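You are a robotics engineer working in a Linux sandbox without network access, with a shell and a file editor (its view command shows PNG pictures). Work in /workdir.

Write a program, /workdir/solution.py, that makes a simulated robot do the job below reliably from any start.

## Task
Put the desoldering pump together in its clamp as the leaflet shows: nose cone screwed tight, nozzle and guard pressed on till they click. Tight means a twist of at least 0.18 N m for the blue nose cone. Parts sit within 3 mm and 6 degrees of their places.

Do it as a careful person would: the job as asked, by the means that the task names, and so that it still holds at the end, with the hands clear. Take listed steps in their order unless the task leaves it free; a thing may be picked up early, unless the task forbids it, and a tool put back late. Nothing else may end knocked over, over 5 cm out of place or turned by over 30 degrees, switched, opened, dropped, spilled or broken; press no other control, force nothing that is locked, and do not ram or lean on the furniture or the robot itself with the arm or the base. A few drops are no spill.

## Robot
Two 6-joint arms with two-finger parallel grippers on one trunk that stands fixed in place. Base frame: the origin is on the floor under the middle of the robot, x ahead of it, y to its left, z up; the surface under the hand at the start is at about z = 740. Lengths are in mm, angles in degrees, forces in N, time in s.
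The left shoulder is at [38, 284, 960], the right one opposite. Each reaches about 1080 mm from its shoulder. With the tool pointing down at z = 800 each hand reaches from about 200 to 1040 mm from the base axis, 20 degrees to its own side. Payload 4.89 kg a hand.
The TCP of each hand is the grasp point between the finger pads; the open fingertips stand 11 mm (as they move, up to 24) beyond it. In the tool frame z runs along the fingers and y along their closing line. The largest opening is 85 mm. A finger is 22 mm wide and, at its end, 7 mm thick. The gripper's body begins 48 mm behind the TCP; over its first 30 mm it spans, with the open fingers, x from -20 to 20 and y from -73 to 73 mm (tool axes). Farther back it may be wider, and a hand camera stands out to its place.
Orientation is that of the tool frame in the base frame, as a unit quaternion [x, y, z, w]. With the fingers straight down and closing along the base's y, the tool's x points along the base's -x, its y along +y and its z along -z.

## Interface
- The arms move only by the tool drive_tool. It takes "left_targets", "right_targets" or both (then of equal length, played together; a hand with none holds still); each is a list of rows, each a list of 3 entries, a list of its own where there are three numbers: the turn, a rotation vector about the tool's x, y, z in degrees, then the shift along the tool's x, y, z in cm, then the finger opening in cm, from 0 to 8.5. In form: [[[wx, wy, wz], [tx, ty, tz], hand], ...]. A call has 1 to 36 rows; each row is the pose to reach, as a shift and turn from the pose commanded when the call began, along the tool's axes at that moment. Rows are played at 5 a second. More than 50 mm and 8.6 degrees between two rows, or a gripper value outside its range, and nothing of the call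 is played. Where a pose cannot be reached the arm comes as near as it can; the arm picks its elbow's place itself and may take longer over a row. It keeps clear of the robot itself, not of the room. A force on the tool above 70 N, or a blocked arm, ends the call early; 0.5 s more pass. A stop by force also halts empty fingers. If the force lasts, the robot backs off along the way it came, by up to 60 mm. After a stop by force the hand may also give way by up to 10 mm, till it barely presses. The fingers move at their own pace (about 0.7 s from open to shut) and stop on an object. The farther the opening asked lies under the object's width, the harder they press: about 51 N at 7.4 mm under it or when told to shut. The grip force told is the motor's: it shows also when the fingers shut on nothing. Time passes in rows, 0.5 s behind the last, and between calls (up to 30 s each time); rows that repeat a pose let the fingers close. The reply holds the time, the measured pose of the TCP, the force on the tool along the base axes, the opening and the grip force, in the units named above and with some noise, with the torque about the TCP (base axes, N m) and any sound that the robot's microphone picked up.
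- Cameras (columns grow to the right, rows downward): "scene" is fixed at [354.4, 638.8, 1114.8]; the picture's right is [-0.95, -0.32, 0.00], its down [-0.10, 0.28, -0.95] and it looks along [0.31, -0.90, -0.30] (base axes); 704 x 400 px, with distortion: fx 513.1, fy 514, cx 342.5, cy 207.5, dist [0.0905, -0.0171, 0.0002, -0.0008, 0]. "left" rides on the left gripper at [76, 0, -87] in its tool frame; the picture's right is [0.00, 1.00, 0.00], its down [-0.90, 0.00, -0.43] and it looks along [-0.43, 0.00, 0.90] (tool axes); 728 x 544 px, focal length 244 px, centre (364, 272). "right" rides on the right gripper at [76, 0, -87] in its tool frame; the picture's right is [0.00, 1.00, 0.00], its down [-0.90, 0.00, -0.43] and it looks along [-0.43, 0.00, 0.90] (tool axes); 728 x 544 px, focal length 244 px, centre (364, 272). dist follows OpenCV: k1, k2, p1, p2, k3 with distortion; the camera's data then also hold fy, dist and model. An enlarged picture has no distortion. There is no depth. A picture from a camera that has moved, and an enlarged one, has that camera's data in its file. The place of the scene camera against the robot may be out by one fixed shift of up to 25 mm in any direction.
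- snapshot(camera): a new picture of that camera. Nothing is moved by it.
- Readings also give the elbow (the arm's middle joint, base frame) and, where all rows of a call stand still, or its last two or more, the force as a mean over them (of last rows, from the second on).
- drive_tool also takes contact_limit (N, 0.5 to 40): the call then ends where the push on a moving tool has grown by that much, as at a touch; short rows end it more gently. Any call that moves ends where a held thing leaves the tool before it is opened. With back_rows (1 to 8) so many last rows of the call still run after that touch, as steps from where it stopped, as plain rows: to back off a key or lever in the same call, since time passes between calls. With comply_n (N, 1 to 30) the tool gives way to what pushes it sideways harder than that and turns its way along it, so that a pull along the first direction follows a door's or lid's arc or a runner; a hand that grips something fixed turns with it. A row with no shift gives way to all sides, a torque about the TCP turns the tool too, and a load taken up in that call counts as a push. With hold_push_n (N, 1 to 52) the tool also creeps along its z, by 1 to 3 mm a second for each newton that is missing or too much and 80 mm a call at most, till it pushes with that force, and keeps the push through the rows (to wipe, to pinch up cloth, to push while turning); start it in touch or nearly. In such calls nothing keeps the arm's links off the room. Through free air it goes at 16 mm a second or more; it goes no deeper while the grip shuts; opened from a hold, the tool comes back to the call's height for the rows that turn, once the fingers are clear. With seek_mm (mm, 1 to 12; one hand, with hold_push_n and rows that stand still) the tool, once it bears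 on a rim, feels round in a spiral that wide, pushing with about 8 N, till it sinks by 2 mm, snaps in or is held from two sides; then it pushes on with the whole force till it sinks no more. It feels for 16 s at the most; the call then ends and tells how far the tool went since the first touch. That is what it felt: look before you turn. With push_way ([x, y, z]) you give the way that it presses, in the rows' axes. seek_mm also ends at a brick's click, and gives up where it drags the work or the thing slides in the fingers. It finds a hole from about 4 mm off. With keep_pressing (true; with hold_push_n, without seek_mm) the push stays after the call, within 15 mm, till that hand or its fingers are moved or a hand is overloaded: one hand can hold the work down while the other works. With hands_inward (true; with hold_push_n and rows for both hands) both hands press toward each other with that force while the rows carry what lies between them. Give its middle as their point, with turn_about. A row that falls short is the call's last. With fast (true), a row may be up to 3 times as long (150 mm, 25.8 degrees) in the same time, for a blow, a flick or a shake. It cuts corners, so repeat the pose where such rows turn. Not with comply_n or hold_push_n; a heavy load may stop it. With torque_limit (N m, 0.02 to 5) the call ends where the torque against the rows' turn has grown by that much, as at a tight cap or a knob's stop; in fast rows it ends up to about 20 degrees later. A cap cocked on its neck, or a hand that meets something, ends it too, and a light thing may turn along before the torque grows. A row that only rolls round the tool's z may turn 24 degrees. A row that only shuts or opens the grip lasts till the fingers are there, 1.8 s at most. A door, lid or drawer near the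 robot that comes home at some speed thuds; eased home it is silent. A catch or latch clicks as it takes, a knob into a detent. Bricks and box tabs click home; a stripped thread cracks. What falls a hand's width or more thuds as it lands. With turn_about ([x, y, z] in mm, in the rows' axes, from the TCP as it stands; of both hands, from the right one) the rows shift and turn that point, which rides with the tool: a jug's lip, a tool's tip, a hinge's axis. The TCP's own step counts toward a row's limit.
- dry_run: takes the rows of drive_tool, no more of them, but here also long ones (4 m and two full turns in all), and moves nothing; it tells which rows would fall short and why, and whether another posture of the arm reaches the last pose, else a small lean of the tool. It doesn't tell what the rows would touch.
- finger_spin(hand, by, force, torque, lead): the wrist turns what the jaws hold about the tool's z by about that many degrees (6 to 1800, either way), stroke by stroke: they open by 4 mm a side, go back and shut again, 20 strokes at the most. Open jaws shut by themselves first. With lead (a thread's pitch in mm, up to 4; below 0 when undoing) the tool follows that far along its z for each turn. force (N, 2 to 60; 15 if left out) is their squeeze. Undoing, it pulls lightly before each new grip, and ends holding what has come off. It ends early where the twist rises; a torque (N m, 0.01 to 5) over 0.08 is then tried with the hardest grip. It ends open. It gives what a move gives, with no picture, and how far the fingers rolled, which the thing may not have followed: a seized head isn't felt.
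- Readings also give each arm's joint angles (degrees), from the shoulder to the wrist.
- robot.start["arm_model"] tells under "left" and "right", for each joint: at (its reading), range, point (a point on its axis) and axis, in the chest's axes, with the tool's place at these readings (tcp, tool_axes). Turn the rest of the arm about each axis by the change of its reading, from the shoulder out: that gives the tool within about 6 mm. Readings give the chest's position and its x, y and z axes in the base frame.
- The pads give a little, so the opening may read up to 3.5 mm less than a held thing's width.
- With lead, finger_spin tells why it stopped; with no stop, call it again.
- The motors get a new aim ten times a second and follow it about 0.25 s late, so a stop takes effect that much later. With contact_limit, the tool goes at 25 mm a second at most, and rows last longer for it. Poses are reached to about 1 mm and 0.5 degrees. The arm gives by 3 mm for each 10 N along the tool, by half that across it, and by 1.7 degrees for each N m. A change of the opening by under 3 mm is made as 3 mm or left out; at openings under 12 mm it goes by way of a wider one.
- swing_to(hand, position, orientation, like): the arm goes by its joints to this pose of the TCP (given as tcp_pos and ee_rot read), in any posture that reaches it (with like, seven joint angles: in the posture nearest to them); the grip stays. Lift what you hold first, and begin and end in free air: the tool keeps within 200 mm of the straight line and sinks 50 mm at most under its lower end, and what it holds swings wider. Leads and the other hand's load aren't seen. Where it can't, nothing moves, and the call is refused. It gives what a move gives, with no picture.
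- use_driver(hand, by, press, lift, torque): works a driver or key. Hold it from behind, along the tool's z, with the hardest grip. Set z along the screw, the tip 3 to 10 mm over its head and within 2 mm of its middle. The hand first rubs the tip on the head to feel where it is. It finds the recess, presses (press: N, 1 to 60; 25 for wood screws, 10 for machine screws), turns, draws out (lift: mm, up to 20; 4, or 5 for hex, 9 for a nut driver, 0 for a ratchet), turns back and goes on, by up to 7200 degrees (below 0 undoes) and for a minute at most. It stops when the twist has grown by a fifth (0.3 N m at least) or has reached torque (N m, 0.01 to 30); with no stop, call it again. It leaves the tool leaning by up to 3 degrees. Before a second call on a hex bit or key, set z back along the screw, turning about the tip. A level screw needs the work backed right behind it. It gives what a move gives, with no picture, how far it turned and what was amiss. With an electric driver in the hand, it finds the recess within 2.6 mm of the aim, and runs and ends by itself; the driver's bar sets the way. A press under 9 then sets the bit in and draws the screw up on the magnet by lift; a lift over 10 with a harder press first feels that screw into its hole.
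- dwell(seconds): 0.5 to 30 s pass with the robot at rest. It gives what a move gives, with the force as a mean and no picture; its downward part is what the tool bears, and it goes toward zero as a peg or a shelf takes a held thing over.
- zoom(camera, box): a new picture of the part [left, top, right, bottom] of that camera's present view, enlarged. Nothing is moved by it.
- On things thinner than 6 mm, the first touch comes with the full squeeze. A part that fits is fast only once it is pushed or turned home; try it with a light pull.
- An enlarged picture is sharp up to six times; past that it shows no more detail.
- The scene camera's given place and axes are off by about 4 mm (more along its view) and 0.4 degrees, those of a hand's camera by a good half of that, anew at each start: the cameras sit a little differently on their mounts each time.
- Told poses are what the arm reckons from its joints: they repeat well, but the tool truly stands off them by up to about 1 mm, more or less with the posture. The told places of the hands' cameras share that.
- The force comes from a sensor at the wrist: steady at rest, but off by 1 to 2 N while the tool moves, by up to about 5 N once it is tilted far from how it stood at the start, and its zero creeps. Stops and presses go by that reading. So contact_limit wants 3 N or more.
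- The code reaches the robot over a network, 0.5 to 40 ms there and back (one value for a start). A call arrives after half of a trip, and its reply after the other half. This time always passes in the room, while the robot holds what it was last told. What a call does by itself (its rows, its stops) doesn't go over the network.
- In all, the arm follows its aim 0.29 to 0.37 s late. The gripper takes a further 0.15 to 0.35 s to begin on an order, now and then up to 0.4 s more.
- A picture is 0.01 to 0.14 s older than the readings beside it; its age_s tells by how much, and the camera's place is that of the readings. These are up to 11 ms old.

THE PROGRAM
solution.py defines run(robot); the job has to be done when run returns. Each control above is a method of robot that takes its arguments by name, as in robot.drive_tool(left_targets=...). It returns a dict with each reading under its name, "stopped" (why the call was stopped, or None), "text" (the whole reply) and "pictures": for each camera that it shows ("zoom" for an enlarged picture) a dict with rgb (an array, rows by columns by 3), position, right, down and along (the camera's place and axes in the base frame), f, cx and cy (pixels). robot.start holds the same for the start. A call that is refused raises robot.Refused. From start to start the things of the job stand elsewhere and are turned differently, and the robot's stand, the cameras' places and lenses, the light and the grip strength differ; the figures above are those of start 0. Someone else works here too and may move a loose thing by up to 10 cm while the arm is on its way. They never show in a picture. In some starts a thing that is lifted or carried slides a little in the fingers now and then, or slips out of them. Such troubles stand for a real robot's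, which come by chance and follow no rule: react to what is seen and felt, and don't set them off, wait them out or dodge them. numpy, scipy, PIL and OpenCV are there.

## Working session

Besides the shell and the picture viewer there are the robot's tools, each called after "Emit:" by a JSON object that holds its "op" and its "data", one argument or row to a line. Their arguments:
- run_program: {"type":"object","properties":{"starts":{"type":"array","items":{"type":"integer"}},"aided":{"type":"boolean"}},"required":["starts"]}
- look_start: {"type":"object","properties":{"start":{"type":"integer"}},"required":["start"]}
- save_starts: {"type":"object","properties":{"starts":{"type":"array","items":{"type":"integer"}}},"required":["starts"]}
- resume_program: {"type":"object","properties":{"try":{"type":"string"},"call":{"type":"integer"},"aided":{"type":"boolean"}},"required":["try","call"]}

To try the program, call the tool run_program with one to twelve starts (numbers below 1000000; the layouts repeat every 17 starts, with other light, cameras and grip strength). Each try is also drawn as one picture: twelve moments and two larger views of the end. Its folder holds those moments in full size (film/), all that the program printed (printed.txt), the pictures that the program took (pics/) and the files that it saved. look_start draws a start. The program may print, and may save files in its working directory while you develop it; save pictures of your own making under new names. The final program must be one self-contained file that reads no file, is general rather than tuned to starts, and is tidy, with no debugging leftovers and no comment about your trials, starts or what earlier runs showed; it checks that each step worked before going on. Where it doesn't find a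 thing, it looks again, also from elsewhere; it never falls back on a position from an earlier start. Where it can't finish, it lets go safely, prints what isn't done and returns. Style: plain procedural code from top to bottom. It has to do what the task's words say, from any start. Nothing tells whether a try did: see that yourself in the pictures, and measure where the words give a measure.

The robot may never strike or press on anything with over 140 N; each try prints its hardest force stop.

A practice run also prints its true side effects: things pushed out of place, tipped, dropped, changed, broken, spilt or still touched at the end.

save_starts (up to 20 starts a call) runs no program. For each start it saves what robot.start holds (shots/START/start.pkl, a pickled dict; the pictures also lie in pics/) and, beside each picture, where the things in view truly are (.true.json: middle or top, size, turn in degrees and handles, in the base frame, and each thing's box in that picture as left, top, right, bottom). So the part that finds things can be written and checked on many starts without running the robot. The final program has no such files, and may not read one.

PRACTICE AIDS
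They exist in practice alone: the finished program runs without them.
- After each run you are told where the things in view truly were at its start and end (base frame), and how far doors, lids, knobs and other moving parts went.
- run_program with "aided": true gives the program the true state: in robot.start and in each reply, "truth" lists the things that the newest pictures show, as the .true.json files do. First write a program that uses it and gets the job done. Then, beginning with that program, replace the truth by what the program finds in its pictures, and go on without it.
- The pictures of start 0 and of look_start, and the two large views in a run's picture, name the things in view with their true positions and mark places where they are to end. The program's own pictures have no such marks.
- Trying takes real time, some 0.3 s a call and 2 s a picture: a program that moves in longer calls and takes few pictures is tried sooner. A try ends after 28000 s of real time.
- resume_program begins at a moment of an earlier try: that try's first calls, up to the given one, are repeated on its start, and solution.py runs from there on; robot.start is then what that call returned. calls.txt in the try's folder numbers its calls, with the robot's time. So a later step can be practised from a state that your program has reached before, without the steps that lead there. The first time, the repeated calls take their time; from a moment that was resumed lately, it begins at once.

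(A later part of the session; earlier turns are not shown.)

```bash
cd /workdir && ls && ls runs | tail -20 && cat build.sh && wc -l src/*.py && cat src/a_head.py
```

```text
__pycache__
build.sh
cal.py
data.py
fix.pkl
k0.py
lib0.py
log.txt
mont.py
pics
rect.py
runs
shots
showp.py
shp.py
solution.py
src
start0
t1.py
t2.py
t3.py
t4.py
t5.py
t6.py
t7.py
tab.py
tv.py
v
v0.py
015_start41
015_start42
016_start43
016_start44
016_start45
016_start46
016_start47
016_start48
016_start49
016_start50
017_start51
017_start52
017_start54
017_start55
017_start57
017_start59
017_start60
017_start62
017_start64
017_start65
#!/bin/bash
cd /workdir; cat src/a_head.py src/b_vision.py src/c_map.py src/d_move.py src/e_grasp.py src/f_steps.py > solution.py
[ "$1" = final ] || cat src/z_debug.py >> solution.py
python3 -m pyflakes solution.py 2>/dev/null || python3 -m py_compile solution.py
  263 src/a_head.py
  295 src/b_vision.py
  180 src/c_map.py
  289 src/d_move.py
  213 src/e_grasp.py
  297 src/f_steps.py
   58 src/z_debug.py
 1595 total
"""Put the desoldering pump together in its clamp.

The hand cameras are first calibrated on the barrel. Then each part in the leaflet's order is
found by its colour and outline, picked up, measured in the fingers above the barrel from both
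hand cameras, set on, pressed or screwed home, and looked at again before the next one is fetched.

Lengths are in mm and angles in degrees. All parts are turned shapes, so a "thing" is a tuple
(name, centre of its lower end, direction of its axis). A hand's pose is (position, rotation matrix).
"""
import functools
import itertools

import cv2
import numpy as np
from scipy.spatial.distance import cdist
from scipy.spatial.transform import Rotation

UP = np.array([0.0, 0.0, 1.0])
DOWN_TOOL = np.diag([-1.0, 1.0, -1.0])
SIDE = {"left": 1, "right": -1}
OTHER = {"left": "right", "right": "left"}

# The arms: shoulder place, link lengths and the ranges of the six moving joints.
SHOULDER = np.array([60.0, 420.0, 960.0])
UPPER_ARM, FOREARM, ARM_OFFSET, WRIST, TOOL = 425.0, 392.0, 134.0, 100.0, 242.0
JOINT_LOW = np.array([-160, -85, 5, -55, 20, -170])
JOINT_HIGH = np.array([160, 100, 155, 260, 160, 170])
WIDE_OPEN = 85.0
PAD_HALF_WIDTH = 11.0
HOUSING_RADIUS = 62.0
CAMERA_PLACE, CAMERA_TILT = np.array([76.0, 0.0, -87.0]), 25.5
PICTURE_HALF, FOCAL_LENGTH = np.array([364.0, 272.0]), 244.0

# Half sections (radius, height), anticlockwise. The barrel's heights count from its rim.
PROFILES = {
    "barrel": [(0, -135), (15, -135), (15, -17), (17.95, -17), (17.95, -12), (14.2, -12), (14.2, 0),
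               (12.95, 0), (12.95, -107), (0, -107)],
    "spring": [(0, 0), (10.4, 0), (10.4, 93), (0, 93)],
    "piston": [(0, 0), (6, 0), (8.7, 4), (8.7, 18), (12.1, 18), (12.1, 30), (5, 30), (5, 45), (4, 46), (0, 46)],
    "seal": [(6.2, 0), (12, 0), (12, 9), (6.2, 9), (5.25, 8), (5.25, 1)],
    "gasket": [(15, 0), (18.4, 0), (18.4, 4), (15, 4)],
    "nose cone": [(14.6, 0), (18.4, 0), (18.4, 24.6), (8, 44), (3.9, 44), (3.2, 43), (3.2, 30), (14.6, 20)],
    "nozzle": [(0, 0), (2.4, 0), (3.15, 0.8), (3.15, 8), (6.2, 8), (6.2, 17.7), (1.8, 30), (0, 30)],
    "guard": [(6.9, 0), (8.95, 0), (8.95, 25.5), (7.45, 27), (0, 27), (0, 24), (6.4, 24), (6.4, 0.6)],
    "wide socket": [(9.8, 0), (18.25, 0), (18.25, 20), (9.8, 20)],
    "small socket": [(4, 0), (12.5, 0), (12.5, 12), (4, 12)],
    "peg": [(0, 0), (9, 0), (9, 20), (0, 20)],
    "post": [(0, 0), (8, 0), (8, 8), (0, 8)],
    "ribs": [(0, 0), (17.5, 0), (17.5, 8), (0, 8)],
}
COLOURS = {"barrel": "blue", "spring": "wire", "piston": "orange", "seal": "black", "gasket": "red",
           "nose cone": "glossy blue", "nozzle": "white", "guard": "yellow",
           "wide socket": "board", "small socket": "board"}

# The parts in the leaflet's order. Heights on the barrel are those of the part's lower end over the rim.
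#   zone, width: the stretch of the part that the pads hold, and how thick it is there
#   squeeze: how far under that width the fingers are told to close
#   floor: how far down the part the fingers may come without meeting the barrel
#   base: the piece that it is centred on; entry: the height at which it reaches the top of the stack
#   aim: the height that it is lowered to; caught: it is on its way in if it gets below this; seat: its place
PARTS = {
    "spring": {"zone": (78, 93), "width": 21.5, "squeeze": 3, "floor": 79,
               "base": "barrel", "entry": 0, "aim": -77, "caught": -45, "seat": -106.5},
    "piston": {"zone": (30, 45), "width": 10.0, "squeeze": 5, "floor": 32,
               "base": "barrel", "entry": 0, "aim": -29, "caught": -20, "seat": -30.0},
    "seal": {"zone": (0, 9), "width": 24.0, "squeeze": 2, "floor": -4,
             "base": "piston", "entry": 17, "aim": 13, "caught": 18, "seat": -2.0},
    "gasket": {"zone": (0, 4), "width": 36.8, "squeeze": 3, "floor": -3,
               "base": "barrel", "entry": 15, "aim": -11.5, "caught": -5, "seat": -12.0},
    "nose cone": {"zone": (0, 24), "width": 36.8, "squeeze": 4, "floor": 5,
                  "base": "barrel", "entry": 15, "aim": -5, "caught": -0.8, "seat": -8.0},
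    "nozzle": {"zone": (8, 17.7), "width": 12.4, "squeeze": 8, "floor": 9.2,
               "base": "nose cone", "entry": 36, "aim": 31, "caught": 37.5, "seat": 28.0},
    "guard": {"zone": (0, 25), "width": 17.9, "squeeze": 8, "floor": 3,
              "base": "nose cone", "entry": 58, "aim": 36, "caught": 43, "seat": 36.5},
}
THREAD_PITCH = 2.0
TIGHTENING_TORQUE = 0.30

TABLE, RIM = 740.0, 887.0
CLAMP_SIZE, CLAMP_TOP = (116, 96), 752.0
CLAMP_COLUMNS = ((45, 816.0), (24, 832.0))
BOARD_SIZE, BOARD_TOP = (150, 130), 750.0
# The holders on each of the two boards: shape, place in the board's axes, the part it carries and how high.
HOLDERS = ([("wide socket", 35, 30, "piston", 2), ("peg", -35, 30, "spring", 0),
            ("post", -35, -32, "seal", 8), ("ribs", 35, -32, "gasket", 8)],
           [("small socket", -35, -32, "nozzle", 4)])

# Maps of the table have cells of 1 mm, rows along x and columns along y.
MAP_CORNER, MAP_SIZE = np.array([300.0, -700.0]), (900, 1400)


class Setback(Exception):
    """A step did not go as planned, and is to be taken up again from what is then seen."""


# ---------------------------------------------------------------- geometry

def unit(vector):
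    vector = np.asarray(vector, float)
    return vector / (np.linalg.norm(vector, axis=-1, keepdims=True) + 1e-12)


def ramp(value, zero, one):
    return np.clip((value - zero) / (one - zero), 0, 1)


def turn(axis, degrees):
    return Rotation.from_rotvec(unit(axis) * np.radians(degrees)).as_matrix()


def level(degrees):
    return np.array([np.cos(np.radians(degrees)), np.sin(np.radians(degrees)), 0.0])


def angle(first, second):
    return np.degrees(np.arccos(np.clip(unit(first) @ unit(second), -1, 1)))


def frame(axis):
    x = unit(np.cross(axis, [0.3, 0.9, 0.1] if abs(axis[1]) < 0.8 else [1, 0, 0.1]))
    return np.column_stack([x, np.cross(axis, x), axis])


def pointing(yaw, pitch=0):
    """The tool straight down, then pitched forward and turned to the left."""
    return turn(UP, yaw) @ turn([0, 1, 0], -pitch) @ DOWN_TOOL


def make_shape(profile):
    """A turned shape: its profile, the profile's normals, a raster of it and points on its skin."""
    profile = np.array(profile, float)
    low, high, radius = profile[:, 1].min(), profile[:, 1].max(), profile[:, 0].max()
    raster = np.zeros((int((high - low) * 10) + 21, int(radius * 10) + 12), np.uint8)
    cv2.fillPoly(raster, [np.round((profile - [0, low - 1]) * 10).astype(np.int32)], 1)
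    steps = np.roll(profile, -1, 0) - profile
    section = np.vstack([start + np.linspace(0, 1, int(np.linalg.norm(step) / 0.7) + 2)[:, None] * step
                         for start, step in zip(profile, steps)])
    rings = [section[:, :1] * level(a) + section[:, 1:] * UP for a in np.arange(0, 360, 40 / radius)]
    return {"profile": profile, "normals": unit(steps[:, ::-1] * [1, -1]), "raster": raster,
            "skin": np.vstack(rings), "low": low, "high": high, "radius": radius}


SHAPES = {name: make_shape(profile) for name, profile in PROFILES.items()}


def inside(shape, points):
    raster = shape["raster"]
    column = np.minimum(np.hypot(points[..., 0], points[..., 1]) * 10 + 0.5, raster.shape[1] - 1)
    row = np.clip((points[..., 2] - shape["low"] + 1) * 10 + 0.5, 0, raster.shape[0] - 1)
    return raster[row.astype(int), column.astype(int)] > 0


def middle(thing):
    name, at, axis = thing
    return at + axis * (SHAPES[name]["high"] / 2)


def centred(name, centre, axis):
    return name, centre - axis * (SHAPES[name]["high"] / 2), axis


def skin(thing):
    name, at, axis = thing
    return at + SHAPES[name]["skin"] @ frame(axis).T


def into_tool(pose, thing):
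    return thing[0], pose[1].T @ (thing[1] - pose[0]), pose[1].T @ thing[2]


def from_tool(pose, thing):
    return thing[0], pose[0] + pose[1] @ thing[1], pose[1] @ thing[2]


# ---------------------------------------------------------------- the arm and the hand

def shoulder(hand):
    return SHOULDER * [1, SIDE[hand], 1]


def solve_arm(hand, pose):
    """Joint angles for a tool pose (elbow up), the reach left over, and the wrist's three housings."""
    position, rotation = pose
    side, z = SIDE[hand], rotation[:, 2]
    wrist = position - TOOL * z - shoulder(hand)
    swing = np.arctan2(wrist[1], wrist[0]) + side * np.arcsin(min(1, ARM_OFFSET / np.hypot(*wrist[:2])))
    out = level(np.degrees(swing))
    across = np.cross(UP, out)
    offset = unit(np.cross(z, across))
    inner = wrist - WRIST * offset
    span = np.hypot(inner @ out, inner[2])
    elbow = np.arccos(np.clip((span ** 2 - UPPER_ARM ** 2 - FOREARM ** 2) / (2 * UPPER_ARM * FOREARM), -1, 1))
    lift = np.arctan2(inner @ out, inner[2]) - np.arctan2(FOREARM * np.sin(elbow), UPPER_ARM + FOREARM * np.cos(elbow))
    bend = lift + elbow + np.arctan2(offset[2], offset @ out)
    swivel = np.arccos(np.clip(-side * z @ across, -1, 1))
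    roll = np.arctan2(side * np.cross(offset, rotation[:, 0]) @ z, -offset @ rotation[:, 0])
    housings = shoulder(hand) + np.array([wrist, inner, inner + side * ARM_OFFSET * across])
    return np.degrees([-side * swing, lift, elbow, bend, swivel, roll]), UPPER_ARM + FOREARM - span, housings


def tool_rotation(hand, joints):
    side = SIDE[hand]
    out = level(-side * joints[0])
    rise, swivel = np.radians([joints[3] - joints[1] - joints[2], joints[4]])
    z = (out * np.sin(rise) - UP * np.cos(rise)) * np.sin(swivel) - side * np.cross(UP, out) * np.cos(swivel)
    x = turn(-side * z, joints[5]) @ -(out * np.cos(rise) + UP * np.sin(rise))
    return np.column_stack([x, np.cross(z, x), z])


def reachable(hand, pose, spare=8):
    joints, reach, _ = solve_arm(hand, pose)
    return reach > spare and (joints > JOINT_LOW).all() and (joints < JOINT_HIGH).all()


def within_reach(hand, pose, pivot):
    """The pose, leaned toward the shoulder about a pivot as far as the arm needs it."""
    position, rotation = pose
    lean = turn(np.cross(pivot - shoulder(hand), UP), 1.5)
    for _ in range(30):
        if solve_arm(hand, (position, rotation))[1] < 14:
            position, rotation = pivot + lean @ (position - pivot), lean @ rotation
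    return position, rotation


def heading(vector):
    return np.degrees(np.arctan2(vector[1], vector[0]))


def tip_depth(opening):
    """How far the fingertips stand beyond the TCP."""
    return np.sqrt(57.15 ** 2 - (opening / 2 - 6.2) ** 2) - 33.15


def hand_boxes(opening):
    """The hand as boxes (low corner, high corner) in tool axes: fingers first, then body and camera."""
    gap, tip = opening / 2, tip_depth(opening)
    finger = [((-11, gap, tip - 37), (11, gap + 7.5, tip)),
              ((-9, gap, tip - 37), (9, gap + 14, tip - 11)),
              ((-20, gap, -78), (20, min(gap + 42, 73), tip - 35))]
    mirrored = [((x0, -y1, z0), (x1, -y0, z1)) for (x0, y0, z0), (x1, y1, z1) in finger]
    body = [((-20, -45, -78), (20, 45, -48)), ((-42, -45, -190), (42, 45, -78)), ((40, -24, -125), (100, 24, -68))]
    return np.array(finger[:2] + mirrored[:2] + finger[2:] + mirrored[2:] + body, float)


def box_points(boxes, spacing):
    points = []
    for low, high in boxes:
        axes = [np.linspace(a, b, int((b - a) / spacing) + 2) for a, b in zip(low, high)]
        grid = np.stack(np.meshgrid(*axes), -1).reshape(-1, 3)
        points.append(grid[((grid == low) | (grid == high)).any(1)])
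    return np.vstack(points)



@functools.lru_cache(maxsize=None)
def finger_points(opening):
    return box_points(hand_boxes(opening)[:4], 3.5)


@functools.lru_cache(maxsize=None)
def hand_points(opening, spacing=11):
    return box_points(hand_boxes(opening), spacing)
```

```bash
cd /workdir && cat src/b_vision.py
```

```text
# ---------------------------------------------------------------- reading pictures

def make_view(picture, white, fix, hands):
    """A picture with its corrected camera, its colours against the table's, and the hands' poses."""
    left, _, right = np.linalg.svd([picture["right"], picture["down"], picture["along"]])
    rgb = cv2.GaussianBlur(picture["rgb"].astype(np.float32), (0, 0), 1.1) / white.astype(np.float32)
    total = rgb.sum(2) + 0.06
    view = {"at": np.array(picture["position"], float), "axes": left @ right, "f": picture["f"],
            "centre": np.array([picture["cx"], picture["cy"]]) - 0.5, "hands": hands,
            "tones": np.sqrt(rgb + 0.025) * 210, "light": np.log(total / 3), "tints": {},
            "red": (rgb[..., 0] - rgb[..., 1]) / total, "blue": (rgb[..., 2] - rgb[..., 1]) / total}
    move_camera(view, fix)
    return view


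def move_camera(view, change):
    """Shift and turn a view's camera, both in the camera's own axes."""
    view["at"] = view["at"] + change[:3] @ view["axes"]
    view["axes"] = Rotation.from_rotvec(change[3:], degrees=True).as_matrix() @ view["axes"]


def project(view, points):
    local = (points - view["at"]) @ view["axes"].T
    return view["centre"] + view["f"] * local[..., :2] / np.maximum(local[..., 2:], 1.0)


def ray(view, pixel):
    return unit(np.append((pixel - view["centre"]) / view["f"], 1) @ view["axes"])


def pixels_per_mm(view, point):
    return view["f"] / max(1.0, (point - view["at"]) @ view["axes"][2])


def in_picture(view, pixels):
    return ((pixels > 3) & (pixels < np.array(view["light"].shape[::-1]) - 4)).all(-1)


def sample(image, pixels):
    """The image's values at an array of pixels."""
    flat = pixels.reshape(-1, 2).astype(np.float32)
    rows = np.vstack([flat, np.zeros((-len(flat) % 256, 2), np.float32)]).reshape(-1, 256, 2)
    values = cv2.remap(image, rows, None, cv2.INTER_LINEAR, borderMode=cv2.BORDER_REPLICATE)
    return values.reshape(-1, *image.shape[2:])[:len(flat)].reshape(pixels.shape[:-1] + image.shape[2:])


def disc(diameter):
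    return cv2.getStructuringElement(cv2.MORPH_ELLIPSE, (int(diameter) | 1,) * 2)


def coils(view, scale):
    """Where thin grey lines lie close together, as the turns of the spring do."""
    light, kernel = view["light"], disc(max(4.0, 2.4 * scale))
    thin = cv2.morphologyEx(light, cv2.MORPH_CLOSE, kernel) - cv2.morphologyEx(light, cv2.MORPH_OPEN, kernel)
    warmth = view["red"] - view["blue"]
    grey = cv2.dilate(ramp(warmth, 0.1, 0.03) * ramp(view["blue"], 0.2, 0.12), disc(1.2 * scale))
    wire = ramp(thin, 0.07, 0.2) * grey
    filled = cv2.morphologyEx(wire, cv2.MORPH_CLOSE, disc(6.5 * scale))
    return cv2.GaussianBlur(cv2.morphologyEx(filled, cv2.MORPH_OPEN, disc(8 * scale)), (0, 0), 0.5 * scale)


def tint(view, colour, near=None):
    """How well each pixel has a colour, from 0 to 1. The spring's "wire" needs a point to judge sizes by."""
    if colour not in view["tints"]:
        red, blue, light = view["red"], view["blue"], view["light"]
        warmth = red - blue
        rules = {
            "blue": lambda: ramp(blue, 0.17, 0.25),
            "glossy blue": lambda: 0.5 * ramp(warmth, 0.0, -0.08) * ramp(blue, 0.03, 0.08) + 0.5 * ramp(blue, 0.12, 0.22),
            "cloth": lambda: ramp(blue, 0.11, 0.15),
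            "orange": lambda: ramp(warmth, 0.2, 0.3) * ramp(red + 0.4 * blue, 0.01, 0.04) * ramp(blue, -0.08, -0.13),
            "yellow": lambda: ramp(blue, -0.13, -0.2) * ramp(red + 0.4 * blue, 0.04, 0.01),
            "red": lambda: ramp(red + 0.8 * blue, 0.07, 0.15),
            "white": lambda: ramp(warmth, 0.0, -0.05) * ramp(blue, 0.14, 0.1) * ramp(light, -1.2, -0.7),
            "black": lambda: ramp(warmth, 0.04, -0.02) * ramp(blue, 0.18, 0.13) * ramp(light, -0.5, -0.9),
            "board": lambda: ramp(warmth, 0.05, 0.09) * ramp(warmth, 0.27, 0.21),
            "wood": lambda: ramp(warmth, -0.055, -0.035) * ramp(warmth, 0.27, 0.21),
            "wire": lambda: coils(view, pixels_per_mm(view, near)),
        }
        view["tints"][colour] = rules[colour]().astype(np.float32)
    return view["tints"][colour]


def tones(view, thing):
    """The picture in which a thing's edges are sought."""
    if thing[0] == "spring":
        return np.dstack([tint(view, "wire", middle(thing)) * 100] * 3)
    return view["tones"]


def hidden(view, points, blockers):
    """Which points lie behind a hand or behind one of the blocking things."""
    covered = np.zeros(len(points), bool)
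    for position, rotation, opening in view["hands"]:
        eye = (view["at"] - position) @ rotation
        sight = (points - view["at"]) @ rotation + 1e-9
        for low, high in hand_boxes(opening)[:-1]:
            first, second = (low - eye) / sight, (high - eye) / sight
            enter, leave = np.minimum(first, second).max(1), np.maximum(first, second).min(1)
            covered |= (enter < leave) & (leave > 0) & (enter < 0.997)
    for name, at, axis in blockers:
        local, eye = (points - at) @ frame(axis), (view["at"] - at) @ frame(axis)
        steps = np.geomspace(1.0, 130, 45)[:, None, None]
        covered |= inside(SHAPES[name], local + steps * unit(eye - local)).any(0)
    return covered


def shape_edges(shape, eye, spacing):
    """Rims and flanks of a shape that face the eye: rows of point, tangent, normal and is-a-silhouette."""
    profile, normals = shape["profile"], shape["normals"]
    rows = []
    for i, (radius, height) in enumerate(profile):
        if radius > 0:
            around = np.linspace(0, 2 * np.pi, max(12, int(2 * np.pi * radius / spacing)), endpoint=False)
            ring = np.column_stack([np.cos(around), np.sin(around), 0 * around])
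            points = radius * ring + height * UP
            below, above = [ring * normal[0] + UP * normal[1] for normal in (normals[i - 1], normals[i])]
            sees_below, sees_above = [((eye - points) * normal).sum(1) > 0 for normal in (below, above)]
            bend = normals[i - 1][0] * normals[i][1] - normals[i - 1][1] * normals[i][0]
            brink = sees_below ^ sees_above
            keep = (brink & (bend > 0)) | (sees_below & sees_above & (abs(bend) > 0.6))
            rows.append(np.column_stack([points, ring[:, [1, 0, 2]] * [-1, 1, 0], unit(below + above), brink])[keep])
        (next_radius, next_height), (outward, upward) = profile[(i + 1) % len(profile)], normals[i]
        count = int(np.hypot(next_radius - radius, next_height - height) / spacing)
        if outward > 0.05 and count:
            grazing = (radius - upward * (eye[2] - height) / outward) / max(np.hypot(*eye[:2]), 1e-6)
            for sign in (-1, 1) if abs(grazing) < 1 else ():
                ring = level(np.degrees(np.arctan2(eye[1], eye[0]) + sign * np.arccos(grazing)))
                start, end = radius * ring + height * UP, next_radius * ring + next_height * UP
                points = start + (np.arange(count)[:, None] + 0.5) / count * (end - start)
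                rest = np.r_[unit(end - start), ring * outward + UP * upward, 1]
                rows.append(np.column_stack([points, np.tile(rest, (count, 1))]))
    return np.vstack(rows)


def outline(view, thing, blockers, spacing=1.0):
    """A thing's visible edges: points, their pixels, outward directions in the picture, and which are outermost."""
    name, at, axis = thing
    shape, axes = SHAPES[name], frame(axis)
    eye = (view["at"] - at) @ axes
    rows = shape_edges(shape, eye, spacing)
    if name == "barrel":  # Its ribs and its thread have no clean edge, the flange and the rim do.
        rows = rows[(rows[:, 2] > -0.1) | (abs(rows[:, 2] + 14.5) < 2.6)]
    start = rows[:, :3] + 0.25 * rows[:, 6:9]
    sight = np.geomspace(0.5, 70, 36)[:, None, None] * unit(eye - start)
    outermost = (rows[:, 9] > 0) & ~inside(shape, start - sight).any(0)
    points = at + rows[:, :3] @ axes.T
    pixels = project(view, points)
    seen = ~inside(shape, start + sight).any(0) & ~hidden(view, points, blockers) & in_picture(view, pixels)
    if name == "spring":
        seen &= outermost
    outward = unit(project(view, points + 0.1 * rows[:, 3:6] @ axes.T) - pixels)[:, ::-1] * [1, -1]
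    facing = ((project(view, points + 0.1 * rows[:, 6:9] @ axes.T) - pixels) * outward).sum(1)
    outward *= np.where(facing < 0, -1, 1)[:, None]
    return points[seen], pixels[seen], outward[seen], outermost[seen]


def slide(views, thing, blockers, reach):
    """Shift a thing by up to reach (along x, y and z) to where its silhouette fits best: the score and the thing."""
    shifts = np.stack(np.meshgrid(*[np.arange(-int(r), int(r) + 1.0) for r in np.broadcast_to(reach, 3)]), -1)
    shifts = shifts.reshape(-1, 3)
    scores = -0.001 * np.linalg.norm(shifts, axis=1)
    for view in views:
        _, pixels, outward, outermost = outline(view, thing, blockers, 1.5)
        if outermost.sum() < 8:
            continue
        scale = pixels_per_mm(view, middle(thing))
        moves = (project(view, middle(thing) + shifts) - project(view, middle(thing))) / scale
        low = moves.min(0)
        grid = np.stack(np.meshgrid(*[np.arange(a, b + 1.2, 1.2) for a, b in zip(low, moves.max(0))]), -1)
        image = np.dstack([tones(view, thing), tint(view, COLOURS[thing[0]], middle(thing))])
        within, without = [sample(image, grid.reshape(-1, 1, 2) * scale + (pixels + side * scale * outward)[outermost])
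                           for side in (-1, 1)]
        contrast = np.minimum(abs(within - without)[..., :3].max(2) / 25, 1)
        fit = (0.35 * (1 + contrast) * within[..., 3] + 0.3 * contrast - 0.35 * without[..., 3]).mean(1)
        scores += sample(fit.reshape(grid.shape[:2]), (moves - low) / 1.2) / len(views)
    return scores.max(), (thing[0], thing[1] + shifts[scores.argmax()], thing[2])


def match(view, thing, blockers, reach, inner=False):
    """Seek the picture's edges across a thing's silhouette, and across its inner edges if asked.

    Gives the points, how far out each edge lies (mm), its weight, how a shift of the point would change
    that distance, how well the pixels just inside have the thing's colour, and which points are outermost.
    """
    points, pixels, outward, outermost = outline(view, thing, blockers)
    if not inner:
        points, pixels, outward, outermost = [column[outermost] for column in (points, pixels, outward, outermost)]
    if not len(points):
        return points, np.zeros(0), np.zeros(0), points, np.zeros(0), outermost
    scale = pixels_per_mm(view, middle(thing))
    steps = np.arange(-max(3, int(2 * reach * scale)) - 1, max(3, int(2 * reach * scale)) + 2)
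    lines = pixels[:, None] + steps[:, None] * outward[:, None]
    image, along = tones(view, thing), (outward[:, ::-1] * [1, -1])[:, None]
    profile = sum(sample(image, lines + k * along) for k in (-2, 0, 2)) / 3
    slope, steps = np.linalg.norm(profile[:, 2:] - profile[:, :-2], axis=2), steps[1:-1]
    colour = sample(tint(view, COLOURS[thing[0]], middle(thing)), lines[:, 1:-1] - 0.6 * scale * outward[:, None])
    peaks = (slope[:, 1:-1] >= slope[:, 2:]) & (slope[:, 1:-1] > slope[:, :-2])
    merit = (np.sqrt(slope) * (0.4 + colour) * np.exp(-0.5 * (steps / max(reach * scale, 1.5)) ** 2))[:, 1:-1] * peaks
    rows, best = np.arange(len(points)), merit.argmax(1) + 1
    before, peak, after = slope[rows, best - 1], slope[rows, best], slope[rows, best + 1]
    offset = steps[best] + np.clip(0.5 * (before - after) / np.minimum(before - 2 * peak + after, -1e-6), -1, 1)
    weight = ramp(peak, 3, 12) * (merit.max(1) > 0) * (0.3 + 0.7 * colour[rows, best])
    depthward = -(outward * (pixels - view["centre"])).sum(1) / view["f"]
    gradient = np.column_stack([outward, depthward]) @ view["axes"]
    return points, offset / scale, weight, gradient, colour[rows, best], outermost


def refine(views, thing, blockers, reaches, shift, tilt=0, camera=(0,) * 6):
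    """Fit a thing to the edges in the views, and move their cameras if these are given play.

    shift, tilt and camera tell how far each may be out. Gives the thing and the cameras' change.
    """
    play = np.r_[np.broadcast_to(shift, 3), [tilt] * 3, camera] + 1e-4
    total = np.zeros(12)
    for reach in reaches:
        slopes, offsets, weights = [], [], []
        for view in views:
            points, offset, weight, gradient, _, _ = match(view, thing, blockers, reach, inner=reach < 0.5)
            local = gradient @ view["axes"].T
            slopes.append(np.hstack([gradient, np.radians(np.cross(points - middle(thing), gradient)), -local,
                                     np.radians(np.cross((points - view["at"]) @ view["axes"].T, local))]))
            offsets.append(offset)
            weights.append(weight)
        slopes, offsets, weights = np.vstack(slopes), np.concatenate(offsets), np.concatenate(weights)
        step, spread = np.zeros(12), reach
        for _ in range(5):
            weighted = slopes.T * weights / (1 + ((slopes @ step - offsets) / spread) ** 2)
            step = np.linalg.solve(weighted @ slopes + np.diag(play ** -2), weighted @ offsets - total / play ** 2)
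            spread = reach / 2.5
        total += step
        thing = centred(thing[0], middle(thing) + step[:3], Rotation.from_rotvec(step[3:6], degrees=True).apply(thing[2]))
        for view in views:
            move_camera(view, step[6:])
    return thing, total[6:]


def support(views, thing, blockers):
    """The share of a thing's silhouette that the views bear out by an edge and by colour."""
    tolerance = 1.0 if thing[0] == "spring" else 0.45
    votes = [np.zeros(10)]
    for view in views:
        _, offset, weight, _, colour, _ = match(view, thing, blockers, 1.5 * tolerance)
        votes.append((abs(offset) < tolerance) * ramp(weight, 0, 0.15) * (0.4 + 0.6 * colour))
    return np.concatenate(votes).mean()


def inner_support(views, thing, blockers):
    """How far the views speak for or against a thing's inner edges; it tells a part's two ends apart."""
    votes, count = 0.0, 10
    for view in views:
        _, offset, weight, _, _, outermost = match(view, thing, blockers, 0.45, inner=True)
        votes += ((abs(offset) < 0.4) * ramp(weight, 0, 0.2) - 0.3)[~outermost].sum()
        count += outermost.sum()
    return votes / count


def resting_axes(name):
    """The ways a part may stand or lie."""
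    if name == "gasket":
        return [UP]
    if name in ("spring", "seal"):
        return [UP] + [level(way) for way in range(0, 180, 15)]
    return [UP, -UP] + [level(way) for way in range(0, 360, 20)]


def best_fit(views, guesses, blockers, reach, tilt):
    """Try the guesses, each moved by up to reach, and fit the most likely ones. Gives a thing and its support."""
    tries = sorted((slide(views, guess, blockers, reach) for guess in guesses), key=lambda entry: -entry[0])
    reaches = (2, 1.5, 1.5, 1, 1, 0.8) if guesses[0][0] == "spring" else (2, 1.5, 1, 0.7, 0.5, 0.4, 0.3)
    fits = [refine(views, thing, blockers, reaches, np.clip(reach, 0.2, 5), tilt)[0] for _, thing in tries[:5]]
    best = max(fits, key=lambda thing: support(views, thing, blockers) + inner_support(views, thing, blockers))
    return best, support(views, best, blockers)


def fit_camera(views, rim):
    """One camera's error and the barrel's rim, from pictures of the barrel taken in many poses of the hand."""
    barrel = ("barrel", rim, UP)
    slopes, offsets = [], []
    for view in views:
        local = view["axes"] @ (rim - view["at"])
        miss = (project(view, slide([view], barrel, (), 12)[1][1]) - project(view, rim)) / pixels_per_mm(view, rim)
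        for direction, offset in zip(np.column_stack([np.eye(2), -local[:2] / local[2]]), miss):
            slopes.append(np.r_[direction @ view["axes"], -direction])
            offsets.append(offset)
    slopes = np.array(slopes)
    rough = np.linalg.solve(slopes.T @ slopes + np.diag([0.01, 0.01, 1, 0.02, 0.02, 0.02]), slopes.T @ offsets)
    fix = np.r_[rough[3:], 0, 0, 0]
    for view in views:
        move_camera(view, fix)
    barrel, change = refine(views, ("barrel", rim + rough[:3], UP), (), (2, 2, 1.5, 1, 0.7, 0.5, 0.4, 0.3),
                            (5, 5, 0.3), camera=(3, 3, 3, 0.12, 0.12, 0.12))
    return fix + change, barrel[1]
```

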